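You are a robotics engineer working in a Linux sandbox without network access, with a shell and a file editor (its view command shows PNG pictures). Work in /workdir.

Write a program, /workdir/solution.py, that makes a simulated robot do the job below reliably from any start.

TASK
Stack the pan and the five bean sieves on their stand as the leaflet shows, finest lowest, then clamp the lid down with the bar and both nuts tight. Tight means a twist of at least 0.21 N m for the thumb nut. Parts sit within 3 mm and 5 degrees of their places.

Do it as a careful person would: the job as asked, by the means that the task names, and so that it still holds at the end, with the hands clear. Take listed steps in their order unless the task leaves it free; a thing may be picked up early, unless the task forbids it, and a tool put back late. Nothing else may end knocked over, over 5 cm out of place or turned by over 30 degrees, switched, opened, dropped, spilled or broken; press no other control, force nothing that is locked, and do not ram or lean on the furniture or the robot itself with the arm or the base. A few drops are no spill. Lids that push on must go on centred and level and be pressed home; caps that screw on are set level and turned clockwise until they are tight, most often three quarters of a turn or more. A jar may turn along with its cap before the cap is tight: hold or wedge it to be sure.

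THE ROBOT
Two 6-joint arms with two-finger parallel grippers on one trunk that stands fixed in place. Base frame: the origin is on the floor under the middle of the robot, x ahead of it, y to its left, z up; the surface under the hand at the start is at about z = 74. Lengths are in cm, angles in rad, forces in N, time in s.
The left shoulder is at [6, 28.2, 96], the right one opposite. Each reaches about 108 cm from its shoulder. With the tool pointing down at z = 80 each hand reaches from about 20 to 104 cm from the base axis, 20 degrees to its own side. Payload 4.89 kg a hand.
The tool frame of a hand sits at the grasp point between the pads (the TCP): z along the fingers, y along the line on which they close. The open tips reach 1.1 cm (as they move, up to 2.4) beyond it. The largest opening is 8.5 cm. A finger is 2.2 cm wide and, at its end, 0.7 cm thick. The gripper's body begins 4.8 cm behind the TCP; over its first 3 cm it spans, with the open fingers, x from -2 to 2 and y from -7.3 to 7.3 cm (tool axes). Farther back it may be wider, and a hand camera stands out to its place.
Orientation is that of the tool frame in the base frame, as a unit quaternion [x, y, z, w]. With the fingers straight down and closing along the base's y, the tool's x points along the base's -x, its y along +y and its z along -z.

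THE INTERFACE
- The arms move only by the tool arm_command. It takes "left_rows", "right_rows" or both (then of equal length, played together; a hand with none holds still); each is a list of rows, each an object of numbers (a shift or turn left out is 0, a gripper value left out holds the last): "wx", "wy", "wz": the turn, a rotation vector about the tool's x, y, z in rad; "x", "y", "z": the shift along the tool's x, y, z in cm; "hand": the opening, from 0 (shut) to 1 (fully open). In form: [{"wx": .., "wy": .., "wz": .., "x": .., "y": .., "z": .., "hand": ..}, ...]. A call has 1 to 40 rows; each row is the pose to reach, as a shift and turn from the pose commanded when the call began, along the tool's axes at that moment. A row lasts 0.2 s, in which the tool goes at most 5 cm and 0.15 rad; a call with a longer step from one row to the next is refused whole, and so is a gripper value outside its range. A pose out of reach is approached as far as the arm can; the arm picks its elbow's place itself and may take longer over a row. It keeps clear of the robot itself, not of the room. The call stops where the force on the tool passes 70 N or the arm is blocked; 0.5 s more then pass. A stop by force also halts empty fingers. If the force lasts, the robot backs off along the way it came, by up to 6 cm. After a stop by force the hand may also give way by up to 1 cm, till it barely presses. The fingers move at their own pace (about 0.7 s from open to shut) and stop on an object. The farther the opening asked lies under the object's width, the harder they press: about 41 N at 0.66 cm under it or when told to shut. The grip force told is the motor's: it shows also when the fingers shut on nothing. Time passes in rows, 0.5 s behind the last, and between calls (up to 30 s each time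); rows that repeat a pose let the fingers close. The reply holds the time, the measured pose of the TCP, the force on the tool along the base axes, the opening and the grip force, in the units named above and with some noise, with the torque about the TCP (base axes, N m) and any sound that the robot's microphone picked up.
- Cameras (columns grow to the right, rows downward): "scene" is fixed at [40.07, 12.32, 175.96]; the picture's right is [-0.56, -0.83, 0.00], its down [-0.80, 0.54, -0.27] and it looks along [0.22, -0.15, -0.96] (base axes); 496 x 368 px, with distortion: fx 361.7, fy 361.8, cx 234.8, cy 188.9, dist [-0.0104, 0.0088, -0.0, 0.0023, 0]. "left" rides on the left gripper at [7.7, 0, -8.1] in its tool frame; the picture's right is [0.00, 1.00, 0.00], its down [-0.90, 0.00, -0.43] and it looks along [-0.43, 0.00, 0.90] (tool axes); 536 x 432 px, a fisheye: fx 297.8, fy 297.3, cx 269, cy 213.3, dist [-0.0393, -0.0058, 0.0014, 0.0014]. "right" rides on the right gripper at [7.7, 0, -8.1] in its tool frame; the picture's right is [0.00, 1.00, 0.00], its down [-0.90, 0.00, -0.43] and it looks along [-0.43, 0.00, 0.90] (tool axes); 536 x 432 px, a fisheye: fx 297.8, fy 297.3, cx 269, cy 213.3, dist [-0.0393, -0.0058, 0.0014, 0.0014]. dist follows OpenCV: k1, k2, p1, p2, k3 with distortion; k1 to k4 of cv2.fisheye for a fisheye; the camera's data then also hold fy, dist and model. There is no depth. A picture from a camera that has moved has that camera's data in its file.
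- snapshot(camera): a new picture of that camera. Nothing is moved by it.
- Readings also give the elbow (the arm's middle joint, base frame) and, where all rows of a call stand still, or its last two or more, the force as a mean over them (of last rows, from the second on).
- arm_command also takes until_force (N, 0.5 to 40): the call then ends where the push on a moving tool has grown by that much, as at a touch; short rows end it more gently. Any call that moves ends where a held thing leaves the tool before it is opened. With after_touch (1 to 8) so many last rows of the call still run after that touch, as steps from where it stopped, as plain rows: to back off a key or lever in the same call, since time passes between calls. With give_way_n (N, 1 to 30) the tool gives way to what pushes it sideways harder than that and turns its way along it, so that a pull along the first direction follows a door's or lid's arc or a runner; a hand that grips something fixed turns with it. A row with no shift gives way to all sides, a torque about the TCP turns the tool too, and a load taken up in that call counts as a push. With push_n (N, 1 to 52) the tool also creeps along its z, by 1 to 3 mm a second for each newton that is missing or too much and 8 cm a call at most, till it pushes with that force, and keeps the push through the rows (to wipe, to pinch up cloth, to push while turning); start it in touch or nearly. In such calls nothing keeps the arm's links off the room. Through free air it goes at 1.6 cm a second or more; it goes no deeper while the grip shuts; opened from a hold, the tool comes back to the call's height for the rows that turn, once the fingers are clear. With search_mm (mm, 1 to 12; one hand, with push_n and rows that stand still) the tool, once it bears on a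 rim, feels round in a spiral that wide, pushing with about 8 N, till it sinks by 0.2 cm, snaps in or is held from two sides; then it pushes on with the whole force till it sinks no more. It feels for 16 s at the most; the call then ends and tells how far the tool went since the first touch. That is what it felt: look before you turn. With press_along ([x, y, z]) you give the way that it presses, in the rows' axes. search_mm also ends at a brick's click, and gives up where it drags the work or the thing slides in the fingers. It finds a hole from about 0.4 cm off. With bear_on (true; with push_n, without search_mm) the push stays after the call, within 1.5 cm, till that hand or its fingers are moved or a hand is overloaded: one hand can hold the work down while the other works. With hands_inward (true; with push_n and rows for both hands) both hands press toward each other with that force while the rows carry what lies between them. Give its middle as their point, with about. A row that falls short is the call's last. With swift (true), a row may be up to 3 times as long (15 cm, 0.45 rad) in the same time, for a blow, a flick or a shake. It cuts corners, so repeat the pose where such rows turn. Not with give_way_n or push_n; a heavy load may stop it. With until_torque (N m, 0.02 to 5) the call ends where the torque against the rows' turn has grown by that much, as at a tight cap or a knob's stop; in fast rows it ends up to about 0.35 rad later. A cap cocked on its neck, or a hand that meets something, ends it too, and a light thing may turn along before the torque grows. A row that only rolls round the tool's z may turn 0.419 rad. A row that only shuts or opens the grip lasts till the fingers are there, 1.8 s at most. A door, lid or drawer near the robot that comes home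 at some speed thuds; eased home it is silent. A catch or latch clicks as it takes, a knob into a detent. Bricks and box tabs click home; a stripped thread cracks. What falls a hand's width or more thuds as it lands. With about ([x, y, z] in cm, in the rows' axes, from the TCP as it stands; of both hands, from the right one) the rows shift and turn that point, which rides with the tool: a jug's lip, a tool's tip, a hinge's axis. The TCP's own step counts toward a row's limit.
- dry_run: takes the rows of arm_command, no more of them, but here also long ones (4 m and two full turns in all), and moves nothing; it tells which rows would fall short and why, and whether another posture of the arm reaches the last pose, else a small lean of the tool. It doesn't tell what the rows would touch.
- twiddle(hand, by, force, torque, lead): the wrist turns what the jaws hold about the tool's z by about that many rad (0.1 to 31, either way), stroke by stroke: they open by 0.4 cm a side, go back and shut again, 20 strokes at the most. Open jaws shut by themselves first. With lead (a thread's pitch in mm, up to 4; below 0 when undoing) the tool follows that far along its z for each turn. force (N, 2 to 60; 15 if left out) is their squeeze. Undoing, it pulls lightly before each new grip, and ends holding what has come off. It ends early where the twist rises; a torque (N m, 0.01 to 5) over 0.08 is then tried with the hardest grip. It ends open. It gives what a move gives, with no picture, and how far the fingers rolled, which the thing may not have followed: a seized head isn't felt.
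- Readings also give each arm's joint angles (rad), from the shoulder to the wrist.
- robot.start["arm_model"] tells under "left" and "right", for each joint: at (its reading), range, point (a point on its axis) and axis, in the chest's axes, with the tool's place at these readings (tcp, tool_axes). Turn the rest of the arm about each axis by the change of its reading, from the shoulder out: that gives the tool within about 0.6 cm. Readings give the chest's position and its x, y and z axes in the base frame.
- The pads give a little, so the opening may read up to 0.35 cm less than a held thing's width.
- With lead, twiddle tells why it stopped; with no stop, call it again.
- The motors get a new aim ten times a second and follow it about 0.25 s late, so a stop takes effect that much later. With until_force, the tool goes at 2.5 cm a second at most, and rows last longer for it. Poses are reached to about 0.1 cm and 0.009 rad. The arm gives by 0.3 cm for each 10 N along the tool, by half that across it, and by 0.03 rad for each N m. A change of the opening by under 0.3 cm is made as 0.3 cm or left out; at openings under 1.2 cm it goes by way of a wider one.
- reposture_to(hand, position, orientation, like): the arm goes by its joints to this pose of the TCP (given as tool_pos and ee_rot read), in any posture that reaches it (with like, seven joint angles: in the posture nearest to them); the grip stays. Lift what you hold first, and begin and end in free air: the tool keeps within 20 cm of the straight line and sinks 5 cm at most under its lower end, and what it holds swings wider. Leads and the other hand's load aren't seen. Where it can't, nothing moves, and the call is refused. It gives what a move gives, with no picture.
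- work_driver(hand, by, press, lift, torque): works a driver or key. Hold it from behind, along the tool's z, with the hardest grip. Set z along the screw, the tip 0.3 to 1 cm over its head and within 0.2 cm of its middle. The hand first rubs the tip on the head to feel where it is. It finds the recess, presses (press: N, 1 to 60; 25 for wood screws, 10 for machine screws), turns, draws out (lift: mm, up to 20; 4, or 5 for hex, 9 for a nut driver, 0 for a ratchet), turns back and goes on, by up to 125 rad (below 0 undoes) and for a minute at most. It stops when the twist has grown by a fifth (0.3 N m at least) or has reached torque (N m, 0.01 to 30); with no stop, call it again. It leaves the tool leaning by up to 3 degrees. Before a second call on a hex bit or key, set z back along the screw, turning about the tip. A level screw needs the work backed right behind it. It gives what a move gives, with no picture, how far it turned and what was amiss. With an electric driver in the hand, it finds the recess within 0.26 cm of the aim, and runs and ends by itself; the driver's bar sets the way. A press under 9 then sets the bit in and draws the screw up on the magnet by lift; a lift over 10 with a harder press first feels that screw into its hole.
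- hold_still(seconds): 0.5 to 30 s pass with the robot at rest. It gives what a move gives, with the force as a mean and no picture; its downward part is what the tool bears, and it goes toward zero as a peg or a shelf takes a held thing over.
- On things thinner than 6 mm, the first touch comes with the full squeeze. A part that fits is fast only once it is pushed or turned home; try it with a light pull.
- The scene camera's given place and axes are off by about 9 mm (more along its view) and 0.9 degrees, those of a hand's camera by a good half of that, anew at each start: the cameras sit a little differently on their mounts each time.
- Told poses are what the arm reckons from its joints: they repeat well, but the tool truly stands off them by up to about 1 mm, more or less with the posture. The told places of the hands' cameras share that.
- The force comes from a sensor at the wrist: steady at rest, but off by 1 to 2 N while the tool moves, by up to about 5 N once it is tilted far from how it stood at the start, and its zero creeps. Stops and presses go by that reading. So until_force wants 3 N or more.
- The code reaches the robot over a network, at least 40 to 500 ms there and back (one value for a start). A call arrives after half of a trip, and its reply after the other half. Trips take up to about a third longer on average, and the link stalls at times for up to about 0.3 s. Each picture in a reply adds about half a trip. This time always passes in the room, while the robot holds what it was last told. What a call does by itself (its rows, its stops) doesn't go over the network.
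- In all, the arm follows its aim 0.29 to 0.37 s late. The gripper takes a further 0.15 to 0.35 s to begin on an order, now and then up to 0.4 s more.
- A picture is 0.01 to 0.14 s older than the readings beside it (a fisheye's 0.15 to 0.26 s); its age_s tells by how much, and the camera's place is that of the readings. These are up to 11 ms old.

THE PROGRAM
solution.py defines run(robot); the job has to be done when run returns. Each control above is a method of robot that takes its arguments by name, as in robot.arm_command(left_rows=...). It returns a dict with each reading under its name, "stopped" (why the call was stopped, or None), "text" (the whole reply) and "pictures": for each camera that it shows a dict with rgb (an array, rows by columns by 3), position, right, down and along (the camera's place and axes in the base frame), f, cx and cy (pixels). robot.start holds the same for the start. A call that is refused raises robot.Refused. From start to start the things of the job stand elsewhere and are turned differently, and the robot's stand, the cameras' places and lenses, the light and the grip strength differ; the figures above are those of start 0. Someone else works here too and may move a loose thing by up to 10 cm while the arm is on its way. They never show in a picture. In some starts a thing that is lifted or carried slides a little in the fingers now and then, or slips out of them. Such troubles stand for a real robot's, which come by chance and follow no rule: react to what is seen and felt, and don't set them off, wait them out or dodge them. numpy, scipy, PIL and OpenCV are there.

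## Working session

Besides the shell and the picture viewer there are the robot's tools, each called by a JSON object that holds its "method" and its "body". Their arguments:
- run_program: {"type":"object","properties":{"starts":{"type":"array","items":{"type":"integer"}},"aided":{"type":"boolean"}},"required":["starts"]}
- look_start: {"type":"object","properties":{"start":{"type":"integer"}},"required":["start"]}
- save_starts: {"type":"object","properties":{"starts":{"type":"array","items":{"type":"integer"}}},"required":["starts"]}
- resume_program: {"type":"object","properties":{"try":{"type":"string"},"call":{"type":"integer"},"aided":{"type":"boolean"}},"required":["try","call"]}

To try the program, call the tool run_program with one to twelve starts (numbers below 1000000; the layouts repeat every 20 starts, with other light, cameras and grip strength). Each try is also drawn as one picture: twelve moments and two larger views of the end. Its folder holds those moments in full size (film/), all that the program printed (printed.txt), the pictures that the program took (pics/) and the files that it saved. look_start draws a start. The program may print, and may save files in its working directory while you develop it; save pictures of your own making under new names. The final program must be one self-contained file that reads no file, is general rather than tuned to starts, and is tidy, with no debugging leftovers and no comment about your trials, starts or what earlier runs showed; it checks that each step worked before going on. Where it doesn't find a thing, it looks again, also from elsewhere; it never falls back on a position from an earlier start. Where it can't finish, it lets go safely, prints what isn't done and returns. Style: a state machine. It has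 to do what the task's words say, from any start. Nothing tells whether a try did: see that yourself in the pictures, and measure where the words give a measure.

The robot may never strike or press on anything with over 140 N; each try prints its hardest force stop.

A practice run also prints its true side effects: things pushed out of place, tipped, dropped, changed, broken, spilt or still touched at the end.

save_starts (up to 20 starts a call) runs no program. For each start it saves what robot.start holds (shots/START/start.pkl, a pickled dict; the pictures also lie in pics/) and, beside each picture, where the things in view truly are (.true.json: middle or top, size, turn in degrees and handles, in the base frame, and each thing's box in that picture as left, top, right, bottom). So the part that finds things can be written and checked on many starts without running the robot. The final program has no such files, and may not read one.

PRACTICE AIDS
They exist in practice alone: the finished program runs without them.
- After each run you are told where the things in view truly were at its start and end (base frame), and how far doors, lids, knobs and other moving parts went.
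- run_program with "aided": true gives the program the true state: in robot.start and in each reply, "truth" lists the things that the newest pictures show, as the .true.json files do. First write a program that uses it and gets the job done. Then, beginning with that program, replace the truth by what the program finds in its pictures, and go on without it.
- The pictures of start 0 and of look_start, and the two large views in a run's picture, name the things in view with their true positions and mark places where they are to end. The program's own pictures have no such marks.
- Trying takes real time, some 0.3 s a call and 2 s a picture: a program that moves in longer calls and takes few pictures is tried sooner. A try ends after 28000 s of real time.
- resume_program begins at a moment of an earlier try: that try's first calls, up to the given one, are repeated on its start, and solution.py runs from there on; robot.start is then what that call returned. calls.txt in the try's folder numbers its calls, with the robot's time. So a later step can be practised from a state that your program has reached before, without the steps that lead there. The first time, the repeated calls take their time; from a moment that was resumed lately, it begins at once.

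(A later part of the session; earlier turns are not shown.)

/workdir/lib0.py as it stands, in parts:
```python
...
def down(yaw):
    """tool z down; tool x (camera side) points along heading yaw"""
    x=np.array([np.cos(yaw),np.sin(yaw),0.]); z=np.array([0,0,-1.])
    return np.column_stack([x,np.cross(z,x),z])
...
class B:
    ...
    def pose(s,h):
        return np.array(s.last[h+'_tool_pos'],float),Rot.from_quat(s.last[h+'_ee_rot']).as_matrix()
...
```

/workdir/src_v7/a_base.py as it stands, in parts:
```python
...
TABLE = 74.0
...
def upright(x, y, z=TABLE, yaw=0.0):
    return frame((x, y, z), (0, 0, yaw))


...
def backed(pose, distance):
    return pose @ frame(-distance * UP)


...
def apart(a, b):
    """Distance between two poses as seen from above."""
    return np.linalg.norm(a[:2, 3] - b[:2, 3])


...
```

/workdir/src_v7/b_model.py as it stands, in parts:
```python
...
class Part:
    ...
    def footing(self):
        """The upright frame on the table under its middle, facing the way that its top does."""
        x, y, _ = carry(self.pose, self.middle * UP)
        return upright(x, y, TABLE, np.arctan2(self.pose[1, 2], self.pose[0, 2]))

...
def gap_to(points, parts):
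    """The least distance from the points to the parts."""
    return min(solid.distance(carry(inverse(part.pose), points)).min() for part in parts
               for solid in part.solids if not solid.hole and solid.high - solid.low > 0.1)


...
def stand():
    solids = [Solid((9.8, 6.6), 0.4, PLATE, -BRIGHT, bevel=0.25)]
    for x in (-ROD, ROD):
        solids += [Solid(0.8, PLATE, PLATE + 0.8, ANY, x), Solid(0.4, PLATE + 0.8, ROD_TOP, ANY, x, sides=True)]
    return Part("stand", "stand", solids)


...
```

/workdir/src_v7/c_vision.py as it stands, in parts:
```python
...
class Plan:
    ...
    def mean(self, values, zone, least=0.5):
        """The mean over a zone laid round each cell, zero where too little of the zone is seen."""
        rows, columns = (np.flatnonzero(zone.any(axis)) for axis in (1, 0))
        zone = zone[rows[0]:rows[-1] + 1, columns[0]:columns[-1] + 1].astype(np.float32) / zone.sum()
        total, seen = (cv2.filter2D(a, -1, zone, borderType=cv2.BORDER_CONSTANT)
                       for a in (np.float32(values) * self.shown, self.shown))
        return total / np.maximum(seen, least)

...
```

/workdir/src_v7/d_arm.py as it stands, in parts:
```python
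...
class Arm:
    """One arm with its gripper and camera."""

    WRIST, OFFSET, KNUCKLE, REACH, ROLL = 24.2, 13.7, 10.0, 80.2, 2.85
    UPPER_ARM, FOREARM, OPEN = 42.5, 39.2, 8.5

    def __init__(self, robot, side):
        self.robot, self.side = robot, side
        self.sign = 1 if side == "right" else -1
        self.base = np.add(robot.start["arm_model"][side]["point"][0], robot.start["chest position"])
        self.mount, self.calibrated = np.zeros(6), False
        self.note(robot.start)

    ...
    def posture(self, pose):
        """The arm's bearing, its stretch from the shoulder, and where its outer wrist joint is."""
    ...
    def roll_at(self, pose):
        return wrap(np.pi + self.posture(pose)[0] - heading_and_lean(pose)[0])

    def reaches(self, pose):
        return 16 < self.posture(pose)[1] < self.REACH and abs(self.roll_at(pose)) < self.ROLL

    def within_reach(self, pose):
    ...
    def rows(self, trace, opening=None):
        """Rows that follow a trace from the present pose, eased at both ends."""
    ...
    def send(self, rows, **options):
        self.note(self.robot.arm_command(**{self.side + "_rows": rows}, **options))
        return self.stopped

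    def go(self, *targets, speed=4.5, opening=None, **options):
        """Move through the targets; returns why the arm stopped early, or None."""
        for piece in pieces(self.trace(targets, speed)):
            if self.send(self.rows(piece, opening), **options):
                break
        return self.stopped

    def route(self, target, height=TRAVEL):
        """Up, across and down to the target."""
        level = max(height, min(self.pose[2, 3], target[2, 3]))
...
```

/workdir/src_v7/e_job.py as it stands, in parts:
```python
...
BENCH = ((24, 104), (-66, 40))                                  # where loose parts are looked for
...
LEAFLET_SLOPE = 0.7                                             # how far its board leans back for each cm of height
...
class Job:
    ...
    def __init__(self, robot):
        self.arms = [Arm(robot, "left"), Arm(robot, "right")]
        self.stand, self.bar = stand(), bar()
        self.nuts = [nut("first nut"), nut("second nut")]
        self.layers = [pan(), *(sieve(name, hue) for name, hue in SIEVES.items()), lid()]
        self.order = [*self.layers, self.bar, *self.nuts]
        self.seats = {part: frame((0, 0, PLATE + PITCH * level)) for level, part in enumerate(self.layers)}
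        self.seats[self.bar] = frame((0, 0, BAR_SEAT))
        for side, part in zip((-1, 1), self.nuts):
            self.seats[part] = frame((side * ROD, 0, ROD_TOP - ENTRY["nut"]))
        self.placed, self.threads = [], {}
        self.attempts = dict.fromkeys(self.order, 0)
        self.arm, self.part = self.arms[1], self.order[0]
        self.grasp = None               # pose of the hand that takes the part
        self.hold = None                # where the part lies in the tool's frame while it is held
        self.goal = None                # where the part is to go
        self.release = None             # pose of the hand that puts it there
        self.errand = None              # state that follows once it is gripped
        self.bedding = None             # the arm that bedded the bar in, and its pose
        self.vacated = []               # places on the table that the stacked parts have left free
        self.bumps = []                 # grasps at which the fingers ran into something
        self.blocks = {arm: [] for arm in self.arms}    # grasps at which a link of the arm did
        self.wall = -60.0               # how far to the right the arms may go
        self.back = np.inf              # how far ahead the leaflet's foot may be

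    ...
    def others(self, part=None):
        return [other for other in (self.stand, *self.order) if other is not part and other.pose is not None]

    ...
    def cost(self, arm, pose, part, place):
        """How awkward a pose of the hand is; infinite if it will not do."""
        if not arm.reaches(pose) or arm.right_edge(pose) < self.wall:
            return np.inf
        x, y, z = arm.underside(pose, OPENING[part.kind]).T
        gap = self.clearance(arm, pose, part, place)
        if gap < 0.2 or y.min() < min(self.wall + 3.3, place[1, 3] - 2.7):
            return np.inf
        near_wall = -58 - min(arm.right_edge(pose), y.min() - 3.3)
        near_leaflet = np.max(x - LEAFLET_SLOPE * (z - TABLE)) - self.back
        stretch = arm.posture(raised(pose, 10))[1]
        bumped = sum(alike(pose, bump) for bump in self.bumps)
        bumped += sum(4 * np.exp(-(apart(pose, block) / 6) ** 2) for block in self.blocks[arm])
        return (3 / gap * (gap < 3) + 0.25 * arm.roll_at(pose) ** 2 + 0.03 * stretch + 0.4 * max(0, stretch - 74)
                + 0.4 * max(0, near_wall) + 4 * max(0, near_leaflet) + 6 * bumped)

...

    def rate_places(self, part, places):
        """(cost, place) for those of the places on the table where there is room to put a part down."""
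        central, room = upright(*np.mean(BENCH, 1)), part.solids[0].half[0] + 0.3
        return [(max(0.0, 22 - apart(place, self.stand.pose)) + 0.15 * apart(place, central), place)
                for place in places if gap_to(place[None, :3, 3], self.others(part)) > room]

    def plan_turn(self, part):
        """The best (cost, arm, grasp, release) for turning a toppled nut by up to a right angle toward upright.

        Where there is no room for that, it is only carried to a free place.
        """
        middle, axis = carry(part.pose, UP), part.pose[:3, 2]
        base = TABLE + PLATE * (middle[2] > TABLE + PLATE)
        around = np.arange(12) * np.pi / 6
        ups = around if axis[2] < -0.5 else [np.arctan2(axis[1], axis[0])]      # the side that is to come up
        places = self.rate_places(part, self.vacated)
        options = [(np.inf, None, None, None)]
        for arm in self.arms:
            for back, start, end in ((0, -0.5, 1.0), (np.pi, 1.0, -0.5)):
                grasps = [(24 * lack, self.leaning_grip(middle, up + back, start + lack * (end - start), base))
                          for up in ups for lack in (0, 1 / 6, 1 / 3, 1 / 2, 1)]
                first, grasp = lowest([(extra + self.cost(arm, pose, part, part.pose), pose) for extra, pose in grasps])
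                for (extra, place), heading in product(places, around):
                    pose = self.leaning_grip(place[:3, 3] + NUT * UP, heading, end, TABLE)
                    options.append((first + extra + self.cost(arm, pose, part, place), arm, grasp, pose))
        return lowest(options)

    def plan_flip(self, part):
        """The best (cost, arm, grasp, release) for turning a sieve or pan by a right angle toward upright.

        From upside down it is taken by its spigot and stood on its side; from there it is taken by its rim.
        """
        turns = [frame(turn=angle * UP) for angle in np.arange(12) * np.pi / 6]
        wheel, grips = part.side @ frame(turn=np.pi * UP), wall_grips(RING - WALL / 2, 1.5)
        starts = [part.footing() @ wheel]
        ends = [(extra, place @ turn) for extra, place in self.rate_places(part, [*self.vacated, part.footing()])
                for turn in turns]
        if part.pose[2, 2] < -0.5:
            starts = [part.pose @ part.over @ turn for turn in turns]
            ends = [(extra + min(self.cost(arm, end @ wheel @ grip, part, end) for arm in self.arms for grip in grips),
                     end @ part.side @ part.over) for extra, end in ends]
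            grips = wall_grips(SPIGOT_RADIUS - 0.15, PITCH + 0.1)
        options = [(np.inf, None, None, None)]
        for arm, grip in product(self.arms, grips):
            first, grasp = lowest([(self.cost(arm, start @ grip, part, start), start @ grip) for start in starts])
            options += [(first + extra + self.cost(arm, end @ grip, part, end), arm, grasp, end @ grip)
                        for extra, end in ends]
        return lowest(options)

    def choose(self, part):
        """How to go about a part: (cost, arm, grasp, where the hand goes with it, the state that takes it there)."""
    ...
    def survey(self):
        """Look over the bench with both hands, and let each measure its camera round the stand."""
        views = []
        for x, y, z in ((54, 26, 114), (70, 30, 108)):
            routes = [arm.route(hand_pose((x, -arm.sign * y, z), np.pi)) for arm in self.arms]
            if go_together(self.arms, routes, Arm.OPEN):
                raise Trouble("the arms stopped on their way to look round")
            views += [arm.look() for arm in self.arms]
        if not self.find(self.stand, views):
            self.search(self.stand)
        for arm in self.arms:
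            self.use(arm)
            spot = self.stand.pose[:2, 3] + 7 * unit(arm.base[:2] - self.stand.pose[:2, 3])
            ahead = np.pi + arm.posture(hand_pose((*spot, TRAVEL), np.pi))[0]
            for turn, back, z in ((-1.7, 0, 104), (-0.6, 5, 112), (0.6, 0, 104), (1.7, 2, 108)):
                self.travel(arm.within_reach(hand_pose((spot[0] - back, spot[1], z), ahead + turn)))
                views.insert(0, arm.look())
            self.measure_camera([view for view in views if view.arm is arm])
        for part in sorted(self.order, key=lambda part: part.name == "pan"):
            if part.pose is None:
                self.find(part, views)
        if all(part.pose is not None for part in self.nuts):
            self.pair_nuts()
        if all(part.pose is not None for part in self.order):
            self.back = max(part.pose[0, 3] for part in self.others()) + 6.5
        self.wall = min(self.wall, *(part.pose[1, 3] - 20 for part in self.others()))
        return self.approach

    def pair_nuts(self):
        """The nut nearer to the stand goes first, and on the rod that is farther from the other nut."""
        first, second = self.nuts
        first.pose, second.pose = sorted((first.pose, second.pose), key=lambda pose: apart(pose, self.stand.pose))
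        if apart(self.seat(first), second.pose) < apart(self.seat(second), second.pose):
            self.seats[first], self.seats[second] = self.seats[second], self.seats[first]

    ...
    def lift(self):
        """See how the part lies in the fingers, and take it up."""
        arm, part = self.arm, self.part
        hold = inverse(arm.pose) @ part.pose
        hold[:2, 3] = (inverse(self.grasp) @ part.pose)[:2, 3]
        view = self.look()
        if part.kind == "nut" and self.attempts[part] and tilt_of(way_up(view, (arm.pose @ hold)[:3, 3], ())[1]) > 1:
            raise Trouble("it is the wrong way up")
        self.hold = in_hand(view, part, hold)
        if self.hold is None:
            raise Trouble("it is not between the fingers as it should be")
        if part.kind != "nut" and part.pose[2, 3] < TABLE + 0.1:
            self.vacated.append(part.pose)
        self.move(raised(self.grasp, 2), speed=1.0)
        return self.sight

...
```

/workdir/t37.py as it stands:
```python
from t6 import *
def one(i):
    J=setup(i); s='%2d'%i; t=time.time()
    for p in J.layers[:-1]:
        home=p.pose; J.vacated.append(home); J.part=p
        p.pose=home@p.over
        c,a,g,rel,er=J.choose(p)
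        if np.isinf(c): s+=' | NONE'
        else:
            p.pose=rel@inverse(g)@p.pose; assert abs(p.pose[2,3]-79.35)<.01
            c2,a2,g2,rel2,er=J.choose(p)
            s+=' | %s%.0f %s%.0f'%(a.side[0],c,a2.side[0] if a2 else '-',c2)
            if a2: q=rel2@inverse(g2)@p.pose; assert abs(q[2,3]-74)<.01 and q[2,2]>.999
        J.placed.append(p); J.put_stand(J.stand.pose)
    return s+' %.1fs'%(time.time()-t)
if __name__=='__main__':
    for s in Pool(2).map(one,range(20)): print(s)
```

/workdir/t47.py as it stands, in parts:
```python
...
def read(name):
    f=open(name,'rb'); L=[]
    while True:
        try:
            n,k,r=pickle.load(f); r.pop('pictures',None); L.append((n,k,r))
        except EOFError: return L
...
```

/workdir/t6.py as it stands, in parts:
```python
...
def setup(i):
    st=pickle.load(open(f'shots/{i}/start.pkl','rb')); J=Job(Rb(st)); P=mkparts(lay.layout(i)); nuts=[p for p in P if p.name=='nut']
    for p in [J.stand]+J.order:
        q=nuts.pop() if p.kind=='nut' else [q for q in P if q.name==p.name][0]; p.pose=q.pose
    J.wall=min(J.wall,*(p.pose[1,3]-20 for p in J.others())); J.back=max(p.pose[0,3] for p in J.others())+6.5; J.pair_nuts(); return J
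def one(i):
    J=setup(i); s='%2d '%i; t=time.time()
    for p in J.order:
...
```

```bash
cd /workdir; python3 - <<'E'
import re
def sub(path, pairs):
    s=open(path).read()
    for a,b in pairs:
        assert s.count(a)==1,(path,a,s.count(a)); s=s.replace(a,b)
    open(path,'w').write(s)
sub('src/d_arm.py',[
("""    WRIST, OFFSET, KNUCKLE, REACH, ROLL = 24.2, 13.7, 10.0, 80.2, 2.85
""","""    WRIST, OFFSET, KNUCKLE, FOLD, REACH, ROLL = 24.2, 13.7, 10.0, 15.3, 80.2, 2.85
"""),
("""        return 16 < self.posture(pose)[1] < self.REACH and abs(self.roll_at(pose)) < self.ROLL
""","""        \"\"\"Whether the hand can get to a pose, and back off from it without folding the arm against the body.\"\"\"
        fold = np.linalg.norm((self.posture(backed(pose, 3))[2] - self.base)[:2])
        return fold > self.FOLD and self.posture(pose)[1] < self.REACH and abs(self.roll_at(pose)) < self.ROLL
"""),
("""            if self.send(self.rows(piece, opening), **options):
                break
""","""            self.send(self.rows(piece, opening), **options)
            if not self.stopped and np.linalg.norm(self.position - piece[-1, :3]) > 2:
                self.stopped = "it is blocked short of its aim"
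            if self.stopped:
                break
"""),
])
sub('src/e_job.py',[
("""        self.vacated = []               # places on the table that the stacked parts have left free
""","""        self.places = []                # where parts may be put down: on the patch of table that they lay on
"""),
("""        near_leaflet = np.max(x - LEAFLET_SLOPE * (z - TABLE)) - self.back
""","""        wrist = backed(pose, Arm.WRIST)[:3, 3]
        near_leaflet = np.max(np.r_[x, wrist[0] + 11] - LEAFLET_SLOPE * (np.r_[z, wrist[2]] - TABLE)) - self.back
"""),
('''    def rate_places(self, part, places):
        """(cost, place) for those of the places on the table where there is room to put a part down."""
        central, room = upright(*np.mean(BENCH, 1)), part.solids[0].half[0] + 0.3
        return [(max(0.0, 22 - apart(place, self.stand.pose)) + 0.15 * apart(place, central), place)
                for place in places if gap_to(place[None, :3, 3], self.others(part)) > room]
''','''    def free_places(self, part):
        """(cost, place) for the best places on the table to put a part down."""
        central, rated = upright(*np.mean(BENCH, 1)), []
        for place in (part.footing(), *self.places):
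            gap = gap_to(place[None, :3, 3], self.others(part)) - part.solids[0].half[0]
            if gap > 0.3:
                cramped = max(0.0, 22 - apart(place, self.stand.pose)) + 0.5 * max(0.0, 6 - gap)
                rated.append((cramped + 0.15 * apart(place, central), place))
        return sorted(rated, key=lambda entry: entry[0])[:16]
'''),
("        places = self.rate_places(part, self.vacated)\n","        places = self.free_places(part)\n"),
("""        ends = [(extra, place @ turn) for extra, place in self.rate_places(part, [*self.vacated, part.footing()])
                for turn in turns]
""","""        ends = [(extra, place @ turn) for extra, place in self.free_places(part) for turn in turns]
"""),
("""        if part.kind != "nut" and part.pose[2, 3] < TABLE + 0.1:
            self.vacated.append(part.pose)
""",""),
("""        self.wall = min(self.wall, *(part.pose[1, 3] - 20 for part in self.others()))
        return self.approach
""","""        xs, ys = np.transpose([part.pose[:2, 3] for part in self.others()])
        self.places = [upright(x, y) for x in np.linspace(min(xs), max(xs), 8) for y in np.linspace(min(ys), max(ys), 10)]
        self.wall = min(self.wall, min(ys) - 20)
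        return self.approach
"""),
])
s=open('src/t_flip.py').read().replace("self.rate_places(part, [*self.vacated, part.footing()])","self.free_places(part)"); open('src/t_flip.py','w').write(s)
E
grep -n vacated src/*.py t*.py; cat dev.py | head -20
```

```text
src/t_turn.py:22:    self.vacated = [P(_re.findall('find ' + p.name + r' [\d.]+' + pat, txt)[-1]) for p in self.placed]
t32.py:5:        if p.kind!='nut': J.vacated.append(p.pose)
t37.py:5:        home=p.pose; J.vacated.append(home); J.part=p
import numpy as np,cv2,time
np.set_printoptions(suppress=True,linewidth=220,precision=3)
from logs import *; from mont import mont
import glob,os
for _f in sorted(glob.glob('/workdir/src/[a-h]_*.py')): exec(compile(open(_f).read(),_f,'exec'))
class FakeArm:
    def __init__(s,side): s.side=side; s.mount=np.zeros(6); s.calibrated=False
def mkview(s,arms):
    side=s.get('side') or s['cam']; a=arms[side]; r=s['read']
    a.pose=frame(r[side+'_tool_pos'],Rotation.from_quat(r[side+'_ee_rot']).as_rotvec()); a.width=r[side+'_width']
    v=View(s['pic'],a); v.rgb=s['pic']['rgb']; v.s=s; v.side=side; return v
def mkparts(truth):
    out=[]
    for t in truth:
        n=t['name']; p=None
        if 'stand' in n and 'sieve' in n: p=stand()
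        elif 'pan' in n: p=pan()
        elif 'lid' in n: p=lid()
        elif 'sieve' in n and n.split()[0] in SIEVES: p=sieve(n.split()[0],SIEVES[n.split()[0]])
        elif 'clamp bar' in n: p=bar()
```

```bash
cd /workdir; python3 - <<'E'
s=open('t6.py').read()
s=s.replace("J.pair_nuts(); return J","J.pair_nuts()\n    xs,ys=np.transpose([p.pose[:2,3] for p in J.others()]); J.places=[upright(x,y) for x in np.linspace(min(xs),max(xs),8) for y in np.linspace(min(ys),max(ys),10)]\n    return J")
open('t6.py','w').write(s)
s=open('t37.py').read().replace("J.vacated.append(home); ","").replace("c,a,g,rel,er=J.choose(p)\n        if","c,a,g,rel=J.plan_flip(p)\n        if").replace("c2,a2,g2,rel2,er=J.choose(p)","c2,a2,g2,rel2=J.plan_flip(p)")
open('t37.py','w').write(s)
s=open('t32.py').read().replace("if p.kind!='nut': J.vacated.append(p.pose)","pass"); open('t32.py','w').write(s)
E
python3 t6.py > o9.txt; diff <(sed 's/ [0-9.]*s$//' o9.txt) <(sed 's/ [0-9.]*s$//' o7_after.txt) && echo same; python3 t37.py; cat t32.py
```

```text
same
 0 | r8 r6 | l8 r5 | r8 r6 | l8 r5 | l8 r5 | l7 r5 38.1s
 1 | r8 r6 | r9 r6 | r8 r6 | l10 r6 | l10 r6 | l8 r6 36.8s
 2 | r11 r6 | l10 l8 | r12 r7 | l12 r6 | l11 r7 | l8 r5 26.9s
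 3 | r9 r6 | r9 r6 | r8 r6 | l10 r6 | l10 r6 | r8 r6 32.4s
 4 | r10 r7 | l10 r8 | r11 l10 | l11 r5 | l11 r5 | l9 r6 28.7s
 5 | r10 r7 | l10 l8 | r9 r7 | l11 r7 | l12 r7 | l9 r7 27.5s
 6 | r8 r5 | r8 r5 | r7 r5 | l9 l6 | l9 l6 | r8 r5 31.4s
 7 | r10 r7 | l8 l6 | r10 l5 | l8 l6 | l8 l6 | l8 l6 40.4s
 8 | r11 l8 | l8 l6 | r11 l5 | l9 l6 | l9 l6 | r7 l5 38.5s
 9 | r8 r6 | r8 r6 | r8 r6 | l9 r5 | l10 r5 | r8 r6 31.6s
10 | r12 l11 | l11 l9 | r12 l10 | l11 l9 | l11 r8 | l8 r7 27.7s
11 | r10 r8 | l9 l8 | r9 l7 | l9 l6 | l9 r8 | r8 l5 40.7s
12 | l14 l10 | l11 l9 | r12 l9 | l11 l9 | l9 r8 | l8 l6 30.3s
13 | r9 r5 | r10 r5 | r9 r5 | l11 r5 | r11 r5 | r9 r5 29.4s
14 | r13 r8 | l8 l7 | r9 l6 | l9 l7 | l9 l7 | r8 r6 35.9s
15 | r13 r10 | l12 r7 | r9 r6 | l11 r6 | l11 r6 | r9 r6 23.3s
16 | r12 l9 | l12 l8 | r11 l9 | l13 l8 | l13 r8 | l8 l6 28.1s
17 | r10 r7 | l9 l7 | r9 r6 | l9 l7 | l10 l7 | l9 l7 30.0s
18 | r11 l8 | l9 l7 | r10 l9 | l10 l7 | l10 l7 | l9 l7 35.1s
19 | r9 r6 | l9 r6 | r9 r6 | l10 r6 | r11 r6 | l8 r5 33.3s
from t6 import *
for lay_i,(x,y,yaw),lie in ((3,(78.3,-23.4,30),FallenNut.SIDE),(9,(91.8,-52.8,12),FallenNut.SIDE),(9,(91.8,-52.8,0),FallenNut.OVER),(15,(66.7,-52.6,0),FallenNut.OVER),(15,(66.7,-54,0),FallenNut.FOOT),(9,(91.8,-52.8,0),FallenNut.FOOT)):
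    J=setup(lay_i)
    for p in J.order[:-1]:
        pass
        J.placed.append(p)
    J.put_stand(J.stand.pose); n=J.order[-1]; n.pose=upright(x,y,TABLE,np.radians(yaw))@lie
    t=time.time(); c,a,g,rel,er=J.choose(n)
    print(lay_i,'cost %.1f'%c,a and a.side,g is not None and fmt(g),rel is not None and fmt(rel),er.__name__,'%.1fs'%(time.time()-t))
    if g is not None:
        h=a.underside(g,4.2); print('    front %.1f back %.1f ymin %.1f wrist %.1f wall %.1f'%((h[:,0]-.7*(h[:,2]-74)).max(),J.back,h[:,1].min(),a.right_edge(g),J.wall))
```

```bash
cd /workdir; cat src/t_drop.py; ./build.sh src/t_flip.py; awk 'length>120' src/[a-h]_*.py | grep -v '# dbg$'
```

```text
# test only: let parts go on their way, to see how they land and whether they are found again
import random as _random
def _tell(job):
    t = job.arm.robot.snapshot(camera='scene')['truth']; t = t['things'] if isinstance(t, dict) else t
    name = {'pan': 'catch pan', 'lid': 'sieve lid', 'bar': 'clamp bar'}.get(job.part.name, 'thumb nut' if job.part.kind == 'nut' else job.part.name + ' sieve')
    print('TRUTH', [(x['centre'], x['tilt']) for x in t if name in x['name']])
_sight0, _survey0 = Job.sight, Job.survey
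def _sight(self):
    arm = self.arm
    if not self.todo.get(self.part):
        return _sight0(self)
    k = self.todo[self.part].pop(); self.attempts[self.part] = 0
    self.goal = self.seat(self.part); release = self.delivery()
    trace = arm.trace(arm.route(arm.within_reach(raised(release, TRAVEL - release[2, 3]))), 3.5)
    k = min(k, len(trace) - 5)
    rows = arm.rows(trace)[:k + 3]
    for r in rows[k - 2:]: r['hand'] = (GIRTH[self.part.kind] + 0.9) / 8.5
    print('DROP', self.part.name, 'from', fmt(self.part.pose), 'row', k, 'at', trace[k][:3].round(1), 'stand', fmt(self.stand.pose))
    arm.send(rows); arm.rest(1.5); self.let_go(); self.rise()
    if self.part.kind == 'nut': self.park(arm)
    _tell(self)
    raise Trouble('dropped')
def _survey(self):
    nxt = _survey0(self)
    _random.seed(int(self.stand.pose[0, 3] * 70))
    R = _random.randint
    self.todo = {p: [R(8, 14)] for p in [self.layers[0], self.layers[-1], *_random.sample(self.layers[1:-1], 2)]}
    self.todo[self.bar] = [R(5, 12)]
    for p in self.nuts: self.todo[p] = [R(4, 12), R(4, 12)]
    return nxt
def _run_down(self):
    self.leave_nut()
    return self.finish if len(self.threads) == 2 else self.approach
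Job.sight, Job.survey, Job.run_down = _sight, _survey, _run_down
1863 solution.py
        self.places = [upright(x, y) for x in np.linspace(min(xs), max(xs), 8) for y in np.linspace(min(ys), max(ys), 10)]
```

```bash
cd /workdir; python3 - <<'E'
p='src/e_job.py'; s=open(p).read()
a="""        xs, ys = np.transpose([part.pose[:2, 3] for part in self.others()])
        self.places = [upright(x, y) for x in np.linspace(min(xs), max(xs), 8) for y in np.linspace(min(ys), max(ys), 10)]
        self.wall = min(self.wall, min(ys) - 20)
"""
b="""        spots = np.array([part.pose[:2, 3] for part in self.others()])
        self.places = [upright(x, y) for x, y in product(*np.linspace(spots.min(0), spots.max(0), 9).T)]
        self.wall = min(self.wall, spots[:, 1].min() - 20)
"""
assert a in s; open(p,'w').write(s.replace(a,b))
E
./build.sh src/t_flip.py
```

```text
1863 solution.py
```

{"method": "run_program", "body": {"starts": [1113,1116,1107,1105,1110,1119], "aided": true}}

```text
start 1113: the program ran to its end; ended at 885 s after 339 calls; force stops 0; side effects: none; picture: runs/035_start1113/film.png
truly, at the start (base frame, cm): sieve stand middle [63.1, -4.2, 85.1], turned -91.0 degrees; silver catch pan middle [75.5, -23.4, 75.8], turned 5.0 degrees; blue sieve middle [63.3, 14.7, 75.8], turned -175.0 degrees; green sieve middle [71.7, -42.9, 75.8], turned 60.0 degrees; yellow sieve middle [84.1, 29.3, 75.8], turned -105.0 degrees; orange sieve middle [77.1, 4.2, 75.8], turned -90.0 degrees; red sieve middle [44.8, 15.0, 75.8], turned 86.0 degrees; sieve lid middle [78.5, -8.3, 75.7], turned 90.0 degrees; black clamp bar middle [52.0, -29.0, 74.6], turned 72.0 degrees; thumb nut middle [47.0, -4.6, 74.8], turned -48.0 degrees; thumb nut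 middle [46.2, 5.9, 74.8], turned 84.0 degrees; cork stopper middle [60.5, 35.0, 75.1], turned 90.0 degrees; cork stopper middle [67.3, 35.0, 75.1], turned 90.0 degrees; cork stopper middle [60.5, 41.8, 75.1], turned 90.0 degrees; cork stopper middle [74.1, 35.0, 75.1], turned 90.0 degrees; cork stopper middle [67.3, 41.8, 75.1], turned 90.0 degrees
truly, at the end (base frame, cm): sieve stand middle [63.1, -4.2, 85.1], turned -91.0 degrees; silver catch pan middle [63.1, -4.3, 77.8], turned 58.0 degrees; blue sieve middle [63.1, -4.3, 80.6], turned 169.0 degrees; green sieve middle [63.1, -4.3, 83.4], turned 127.0 degrees; yellow sieve middle [63.1, -4.3, 86.2], turned -69.0 degrees; orange sieve middle [77.1, 4.2, 75.8], turned -90.0 degrees; red sieve middle [44.8, 15.0, 75.8], turned 86.0 degrees; sieve lid middle [78.5, -8.3, 75.7], turned 90.0 degrees; black clamp bar middle [52.0, -29.0, 74.6], turned 72.0 degrees; thumb nut middle [47.0, -4.6, 74.8], turned -48.0 degrees; thumb nut middle [46.2, 5.9, 74.8], turned 84.0 degrees; cork stopper middle [60.5, 41.8, 75.1], turned 90.0 degrees; cork stopper middle [60.5, 35.0, 75.1], turned 90.0 degrees; cork stopper middle [67.3, 41.8, 75.1], turned 90.0 degrees; cork stopper middle [67.3, 35.0, 75.1], turned 90.0 degrees
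TRUTH pan [([44.5, -15.9, 79.4], 90)] [ 44.4 -15.6  79.4] 90
TRUTH pan [([74.1, -24.9, 75.8], 180)] [ 74.3 -24.9  75.8] 180
INVERTED pan
pan: the fingers did not close on it
TRUTH pan [([46.5, -15.4, 79.4], 90)] [ 45.1 -16.   79.4] 90
TRUTH pan [([75.1, -24.0, 75.8], 0)] [ 74.3 -24.9  75.8] 0
TRUTH green [([44.0, -16.7, 79.3], 90)] [ 44.4 -15.6  79.3] 90
TRUTH green [([74.1, -24.8, 75.8], 180)] [ 74.3 -24.9  75.8] 180
INVERTED green
TRUTH green [([44.4, -15.8, 79.4], 90)] [ 44.4 -15.6  79.4] 90
TRUTH green [([74.6, -25.0, 75.8], 0)] [ 74.3 -24.9  75.8] 0
TRUTH yellow [([44.9, -16.2, 79.4], 90)] [ 44.6 -16.2  79.4] 90
TRUTH yellow [([74.5, -24.6, 75.8], 180)] [ 74.3 -24.9  75.8] 180
INVERTED yellow
TRUTH yellow [([44.3, -16.1, 79.4], 90)] [ 44.4 -15.6  79.4] 90
TRUTH yellow [([74.6, -25.0, 75.8], 0)] [ 74.3 -24.9  75.8] 0
Not done: the orange is not in place; the red is not in place; the lid is not in place; the bar is not in plac
calls 339 real 1178 cpu 135.0

start 1116: the program ran to its end; ended at 644 s after 257 calls; force stops 0; side effects: sv is still touched; picture: runs/035_start1116/film.png
truly, at the start (base frame, cm): sieve stand middle [67.2, -16.6, 85.1], turned -89.0 degrees; silver catch pan middle [77.4, -39.8, 75.8], turned -29.0 degrees; blue sieve middle [73.8, 11.4, 75.8], turned -112.0 degrees; green sieve middle [56.6, -41.8, 75.8], turned 161.0 degrees; yellow sieve middle [92.6, 16.1, 75.8], turned 162.0 degrees; orange sieve middle [83.5, -3.5, 75.8], turned -90.0 degrees; red sieve middle [57.0, 5.2, 75.8], turned 171.0 degrees; sieve lid middle [83.3, -18.7, 75.7], turned 88.0 degrees; black clamp bar middle [51.8, -22.4, 74.6], turned 121.0 degrees; thumb nut middle [49.1, -10.4, 74.8], turned 92.0 degrees; thumb nut middle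 [61.0, -53.3, 74.8], turned -93.0 degrees; cork stopper middle [65.5, 25.0, 75.1], turned 90.0 degrees; cork stopper middle [72.3, 25.0, 75.1], turned 90.0 degrees; cork stopper middle [65.5, 31.8, 75.1], turned 90.0 degrees; cork stopper middle [79.1, 25.0, 75.1], turned 90.0 degrees; cork stopper middle [72.3, 31.8, 75.1], turned 90.0 degrees
truly, at the end (base frame, cm): sieve stand middle [67.2, -16.6, 85.1], turned -89.0 degrees; silver catch pan middle [67.2, -16.6, 77.8], turned -24.0 degrees; blue sieve middle [67.2, -16.7, 80.6], turned -141.0 degrees; green sieve middle [55.8, -41.1, 90.7], turned -43.0 degrees; yellow sieve middle [92.6, 16.1, 75.8], turned 162.0 degrees; orange sieve middle [83.5, -3.5, 75.8], turned -90.0 degrees; red sieve middle [57.0, 5.2, 75.8], turned 171.0 degrees; sieve lid middle [83.3, -18.7, 75.7], turned 88.0 degrees; black clamp bar middle [51.8, -22.4, 74.6], turned 121.0 degrees; thumb nut middle [49.1, -10.4, 74.8], turned 92.0 degrees; thumb nut middle [61.0, -53.3, 74.8], turned -93.0 degrees
TRUTH pan [([49.3, 16.4, 79.4], 90)] [49.4 16.1 79.4] 90
TRUTH pan [([48.9, 16.1, 75.8], 180)] [49.  16.1 75.8] 180
INVERTED pan
TRUTH pan [([48.8, 17.1, 79.3], 90)] [49.  16.5 79.4] 90
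TRUTH pan [([81.8, -36.3, 75.8], 0)] [ 81.6 -36.   75.8] 0
TRUTH green [([56.9, -42.3, 79.4], 90)] [ 57.  -41.9  79.4] 90
TRUTH green [([56.4, -41.9, 75.8], 180)] [ 56.6 -41.9  75.8] 180
INVERTED green
TRUTH green [([56.9, -42.5, 79.4], 90)] [ 56.8 -42.   79.4] 90
green: the right arm stopped: it is blocked short of its aim
green: the right arm stopped: it is blocked short of its aim
green: the left arm stopped: it is blocked short of its aim
green: the left arm stopped: it is blocked short of its aim
green: the left arm stopped: it is blocked short of its aim
green: the left arm stopped: it is blocked short of its aim
green: the left arm stopped: it is blocked short of its aim
green: the left arm stopped: it is blocked short of its aim
Not done: the green is not in place; the yellow is not in place; the orange is not in place; the red is not in
calls 257 real 870 cpu 116.9

start 1107: the program ran to its end; ended at 619 s after 255 calls; force stops 0; side effects: none; picture: runs/035_start1107/film.png
truly, at the start (base frame, cm): sieve stand middle [58.1, -21.4, 85.1], turned -88.0 degrees; silver catch pan middle [69.2, -46.2, 75.8], turned 55.0 degrees; blue sieve middle [58.8, 3.6, 75.8], turned -99.0 degrees; green sieve middle [49.1, -56.5, 75.8], turned 90.0 degrees; yellow sieve middle [73.8, 9.1, 75.8], turned -97.0 degrees; orange sieve middle [72.3, -6.9, 75.8], turned -93.0 degrees; red sieve middle [34.2, -4.6, 75.8], turned -17.0 degrees; sieve lid middle [72.5, -22.4, 75.7], turned 84.0 degrees; black clamp bar middle [48.0, -22.0, 74.6], turned -90.0 degrees; thumb nut middle [47.6, -6.6, 74.8], turned 113.0 degrees; thumb nut middle [45.5, -36.7, 74.8], turned 74.0 degrees; cork stopper middle [55.5, 20.0, 75.1], turned 90.0 degrees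; cork stopper middle [62.3, 20.0, 75.1], turned 90.0 degrees; cork stopper middle [69.1, 20.0, 75.1], turned 90.0 degrees; cork stopper middle [55.5, 26.8, 75.1], turned 90.0 degrees; cork stopper middle [62.3, 26.8, 75.1], turned 90.0 degrees
truly, at the end (base frame, cm): sieve stand middle [58.1, -21.4, 85.1], turned -88.0 degrees; silver catch pan middle [58.0, -21.4, 77.8], turned -24.0 degrees; blue sieve middle [58.0, -21.3, 80.6], turned -133.0 degrees; green sieve middle [58.1, -21.3, 83.4], turned 173.0 degrees; yellow sieve middle [73.8, 9.1, 75.8], turned -97.0 degrees; orange sieve middle [72.3, -6.9, 75.8], turned -93.0 degrees; red sieve middle [34.2, -4.6, 75.8], turned -17.0 degrees; sieve lid middle [72.5, -22.4, 75.7], turned 84.0 degrees; black clamp bar middle [48.0, -22.0, 74.6], turned -90.0 degrees; thumb nut middle [47.6, -6.6, 74.8], turned 113.0 degrees; thumb nut middle [45.5, -36.7, 74.8], turned 74.0 degrees; oak display block middle [59.5, 50.2, 75.6], turned -90.0 degrees; cork stopper middle [55.5, 26.8, 75.1], turned 90.0 degrees; cork stopper middle [62.3, 26.8, 75.1], turned 90.0 degrees; clear hood middle [72.5, 52.0, 78.5], turned -90.0 degrees; cork stopper middle [55.5, 20.0, 75.1], turned 90.0 degrees
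TRUTH pan [([39.0, 9.5, 79.4], 90)] [39.   9.6 79.4] 90
TRUTH pan [([44.0, 9.4, 75.8], 180)] [44.   9.2 75.8] 180
INVERTED pan
pan: the arm met something on the way down
TRUTH pan [([44.4, 9.1, 79.4], 90)] [44.3  9.4 79.4] 90
TRUTH pan [([44.0, 9.1, 75.8], 0)] [44.   9.2 75.8] 0
blue: the fingers did not close on it
INVERTED blue
TRUTH green [([52.9, 1.3, 79.4], 90)] [53.9  1.4 79.4] 90
TRUTH green [] [58.9  1.  75.8] 180
INVERTED green
TRUTH green [([58.6, 1.6, 79.4], 90)] [59.1  1.3 79.3] 90
TRUTH green [([58.9, 0.8, 75.8], 0)] [58.9  1.  75.8] 0
Not done: the yellow is not in place; the orange is not in place; the red is not in place; the lid is not in p
calls 255 real 826 cpu 116.9

start 1105: the program ran to its end; ended at 688 s after 288 calls; force stops 0; side effects: none; picture: runs/035_start1105/film.png
truly, at the start (base frame, cm): sieve stand middle [69.5, -10.0, 85.1], turned -90.0 degrees; silver catch pan middle [79.4, -28.7, 75.8], turned 99.0 degrees; blue sieve middle [68.4, 18.5, 75.8], turned 90.0 degrees; green sieve middle [72.9, -46.4, 75.8], turned -156.0 degrees; yellow sieve middle [85.4, 20.6, 75.8], turned -10.0 degrees; orange sieve middle [83.5, 1.5, 75.8], turned -90.0 degrees; red sieve middle [61.0, 6.0, 75.8], turned -90.0 degrees; sieve lid middle [83.5, -14.5, 75.7], turned 90.0 degrees; black clamp bar middle [51.2, -8.6, 74.6], turned -147.0 degrees; thumb nut middle [54.8, -32.8, 74.8], turned -100.0 degrees; thumb nut middle [62.3, -27.5, 74.8], turned -24.0 degrees; cork stopper middle [65.5, 30.0, 75.1], turned 90.0 degrees; cork stopper middle [65.5, 36.8, 75.1], turned 90.0 degrees; cork stopper middle [72.3, 30.0, 75.1], turned 90.0 degrees; cork stopper middle [72.3, 36.8, 75.1], turned 90.0 degrees; cork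 stopper middle [79.1, 30.0, 75.1], turned 90.0 degrees
truly, at the end (base frame, cm): sieve stand middle [69.5, -10.0, 85.1], turned -90.0 degrees; silver catch pan middle [69.5, -10.1, 77.8], turned 131.0 degrees; blue sieve middle [69.5, -10.1, 80.6], turned 141.0 degrees; green sieve middle [69.5, -10.0, 83.4], turned -84.0 degrees; yellow sieve middle [85.4, 20.6, 75.8], turned -10.0 degrees; orange sieve middle [83.5, 1.5, 75.8], turned -90.0 degrees; red sieve middle [61.0, 6.0, 75.8], turned -90.0 degrees; sieve lid middle [83.5, -14.5, 75.7], turned 90.0 degrees; black clamp bar middle [51.2, -8.6, 74.6], turned -147.0 degrees; thumb nut middle [54.8, -32.8, 74.8], turned -100.0 degrees; thumb nut middle [62.3, -27.5, 74.8], turned -24.0 degrees; cork stopper middle [65.5, 36.8, 75.1], turned 90.0 degrees; cork stopper middle [65.5, 30.0, 75.1], turned 90.0 degrees
TRUTH pan [([50.9, -21.3, 79.3], 90)] [ 50.8 -21.1  79.3] 90
TRUTH pan [] [ 51.1 -21.3  75.8] 180
INVERTED pan
TRUTH pan [([50.4, -21.3, 79.3], 90)] [ 51.  -21.3  79.4] 90
TRUTH pan [([50.8, -21.6, 75.8], 0)] [ 50.7 -21.5  75.8] 0
TRUTH blue [([50.6, 20.4, 79.4], 90)] [51.1 20.2 79.4] 90
TRUTH blue [] [ 51.1 -21.3  75.8] 180
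INVERTED blue
TRUTH blue [([50.4, -20.6, 79.3], 90)] [ 50.8 -21.1  79.4] 90
TRUTH blue [([51.4, -21.4, 75.8], 0)] [ 51.1 -21.3  75.8] 0
TRUTH green [([50.8, -21.3, 79.3], 90)] [ 50.8 -21.1  79.3] 90
TRUTH green [([50.9, -21.4, 75.8], 180)] [ 51.1 -21.3  75.8] 180
INVERTED green
TRUTH green [([50.4, -21.5, 79.3], 90)] [ 50.5 -21.3  79.4] 90
TRUTH green [([51.0, -21.5, 75.8], 0)] [ 50.9 -21.5  75.8] 0
Not done: the yellow is not in place; the orange is not in place; the red is not in place; the lid is not in p
calls 288 real 905 cpu 105.5

start 1110: the program ran to its end; ended at 257 s after 107 calls; force stops 0; side effects: none; picture: runs/035_start1110/film.png
truly, at the start (base frame, cm): sieve stand middle [60.6, -10.6, 85.1], turned 0.0 degrees; silver catch pan middle [72.6, -40.1, 75.8], turned 91.0 degrees; blue sieve middle [64.0, 6.6, 75.8], turned -101.0 degrees; green sieve middle [55.8, -42.8, 75.8], turned -65.0 degrees; yellow sieve middle [84.2, 14.4, 75.8], turned -89.0 degrees; orange sieve middle [77.9, -0.1, 75.8], turned -91.0 degrees; red sieve middle [42.5, 7.3, 75.8], turned 55.0 degrees; sieve lid middle [77.8, -18.3, 75.7], turned 84.0 degrees; black clamp bar middle [56.5, -27.2, 74.6], turned 179.0 degrees; thumb nut middle [43.7, -5.9, 74.8], turned -26.0 degrees; thumb nut middle [43.3, -13.6, 74.8], turned -59.0 degrees; cork stopper middle [67.3, 31.8, 75.1], turned 90.0 degrees; cork stopper middle [74.1, 31.8, 75.1], turned 90.0 degrees; cork stopper middle [67.3, 25.0, 75.1], turned 90.0 degrees; cork stopper middle [74.1, 25.0, 75.1], turned 90.0 degrees; black loupe middle [80.5, 36.0, 76.0], turned 90.0 degrees
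truly, at the end (base frame, cm): sieve stand middle [60.6, -10.6, 85.1], turned 0.0 degrees; silver catch pan middle [42.2, -34.6, 79.3], turned 89.0 degrees; blue sieve middle [64.0, 6.6, 75.8], turned -101.0 degrees; green sieve middle [55.8, -42.8, 75.8], turned -65.0 degrees; yellow sieve middle [84.2, 14.4, 75.8], turned -89.0 degrees; orange sieve middle [77.9, -0.1, 75.8], turned -91.0 degrees; red sieve middle [42.5, 7.3, 75.8], turned 55.0 degrees; sieve lid middle [77.8, -18.3, 75.7], turned 84.0 degrees; black clamp bar middle [56.5, -27.2, 74.6], turned 179.0 degrees; thumb nut middle [43.7, -5.9, 74.8], turned -26.0 degrees; thumb nut middle [43.3, -13.6, 74.8], turned -59.0 degrees; cork stopper middle [60.5, 31.8, 75.1], turned 90.0 degrees; oak display block middle [64.5, 55.2, 75.6], turned -90.0 degrees; cork stopper middle [60.5, 25.0, 75.1], turned 90.0 degrees; cork stopper middle [67.3, 31.8, 75.1], turned 90.0 degrees
TRUTH pan [([42.2, -34.6, 79.3], 90)] [ 42.  -35.8  79.3] 90
pan: the left arm stopped: it is blocked short of its aim
pan: the left arm stopped: it is blocked short of its aim
pan: the left arm stopped: it is blocked short of its aim
pan: the left arm stopped: it is blocked short of its aim
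pan: the left arm stopped: it is blocked short of its aim
pan: the left arm stopped: it is blocked short of its aim
Not done: the pan is not in place; the blue is not in place; the green is not in place; the yellow is not in p
calls 107 real 346 cpu 46.8

start 1119: the program ran to its end; ended at 680 s after 286 calls; force stops 0; side effects: none; picture: runs/035_start1119/film.png
truly, at the start (base frame, cm): sieve stand middle [64.5, -5.0, 85.1], turned -90.0 degrees; silver catch pan middle [72.5, -26.3, 75.8], turned 83.0 degrees; blue sieve middle [50.8, 25.4, 75.8], turned -87.0 degrees; green sieve middle [56.9, -43.9, 75.8], turned 109.0 degrees; yellow sieve middle [72.2, 24.4, 75.8], turned -75.0 degrees; orange sieve middle [78.4, 5.9, 75.8], turned -90.0 degrees; red sieve middle [48.3, 11.0, 75.8], turned -77.0 degrees; sieve lid middle [78.5, -9.5, 75.7], turned 90.0 degrees; black clamp bar middle [47.2, -5.6, 74.6], turned 44.0 degrees; thumb nut middle [52.8, -19.4, 74.8], turned -43.0 degrees; thumb nut middle [44.5, -17.4, 74.8], turned 80.0 degrees; cork stopper middle [67.3, 35.0, 75.1], turned 90.0 degrees; cork stopper middle [74.1, 35.0, 75.1], turned 90.0 degrees; cork stopper middle [60.5, 35.0, 75.1], turned 90.0 degrees; cork stopper middle [67.3, 41.8, 75.1], turned 90.0 degrees; cork stopper middle [74.1, 41.8, 75.1], turned 90.0 degrees
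truly, at the end (base frame, cm): sieve stand middle [64.5, -5.0, 85.1], turned -90.0 degrees; silver catch pan middle [64.5, -5.0, 77.8], turned 116.0 degrees; blue sieve middle [64.5, -5.0, 80.6], turned -80.0 degrees; green sieve middle [64.5, -5.0, 83.4], turned 175.0 degrees; yellow sieve middle [72.2, 24.4, 75.8], turned -75.0 degrees; orange sieve middle [78.4, 5.9, 75.8], turned -90.0 degrees; red sieve middle [48.3, 11.0, 75.8], turned -77.0 degrees; sieve lid middle [78.5, -9.5, 75.7], turned 90.0 degrees; black clamp bar middle [47.2, -5.6, 74.6], turned 44.0 degrees; thumb nut middle [52.8, -19.4, 74.8], turned -43.0 degrees; thumb nut middle [44.5, -17.4, 74.8], turned 80.0 degrees; cork stopper middle [60.5, 41.8, 75.1], turned 90.0 degrees; cork stopper middle [60.5, 35.0, 75.1], turned 90.0 degrees; cork stopper middle [67.3, 41.8, 75.1], turned 90.0 degrees; cork stopper middle [67.3, 35.0, 75.1], turned 90.0 degrees
TRUTH pan [([61.6, -26.0, 79.4], 90)] [ 61.2 -26.3  79.4] 90
TRUTH pan [] [ 70.  -26.5  75.8] 180
INVERTED pan
TRUTH pan [([61.2, -26.3, 79.3], 90)] [ 61.2 -26.3  79.4] 90
TRUTH pan [([70.2, -26.3, 75.8], 0)] [ 70.  -26.5  75.8] 0
TRUTH blue [([61.3, -26.6, 79.4], 90)] [ 61.2 -26.3  79.4] 90
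TRUTH blue [([70.2, -26.3, 75.8], 180)] [ 70.  -26.5  75.8] 180
INVERTED blue
TRUTH blue [([60.9, -26.7, 79.3], 90)] [ 61.2 -26.3  79.4] 90
TRUTH blue [([70.1, -26.4, 75.8], 0)] [ 70.  -26.5  75.8] 0
TRUTH green [([61.3, -26.6, 79.4], 90)] [ 61.2 -26.3  79.3] 90
TRUTH green [] [ 70.  -26.5  75.8] 180
INVERTED green
TRUTH green [([60.6, -26.3, 79.3], 90)] [ 61.2 -26.3  79.4] 90
TRUTH green [([70.2, -26.3, 75.8], 0)] [ 70.  -26.5  75.8] 0
Not done: the yellow is not in place; the orange is not in place; the red is not in place; the lid is not in p
calls 286 real 942 cpu 104.4
```

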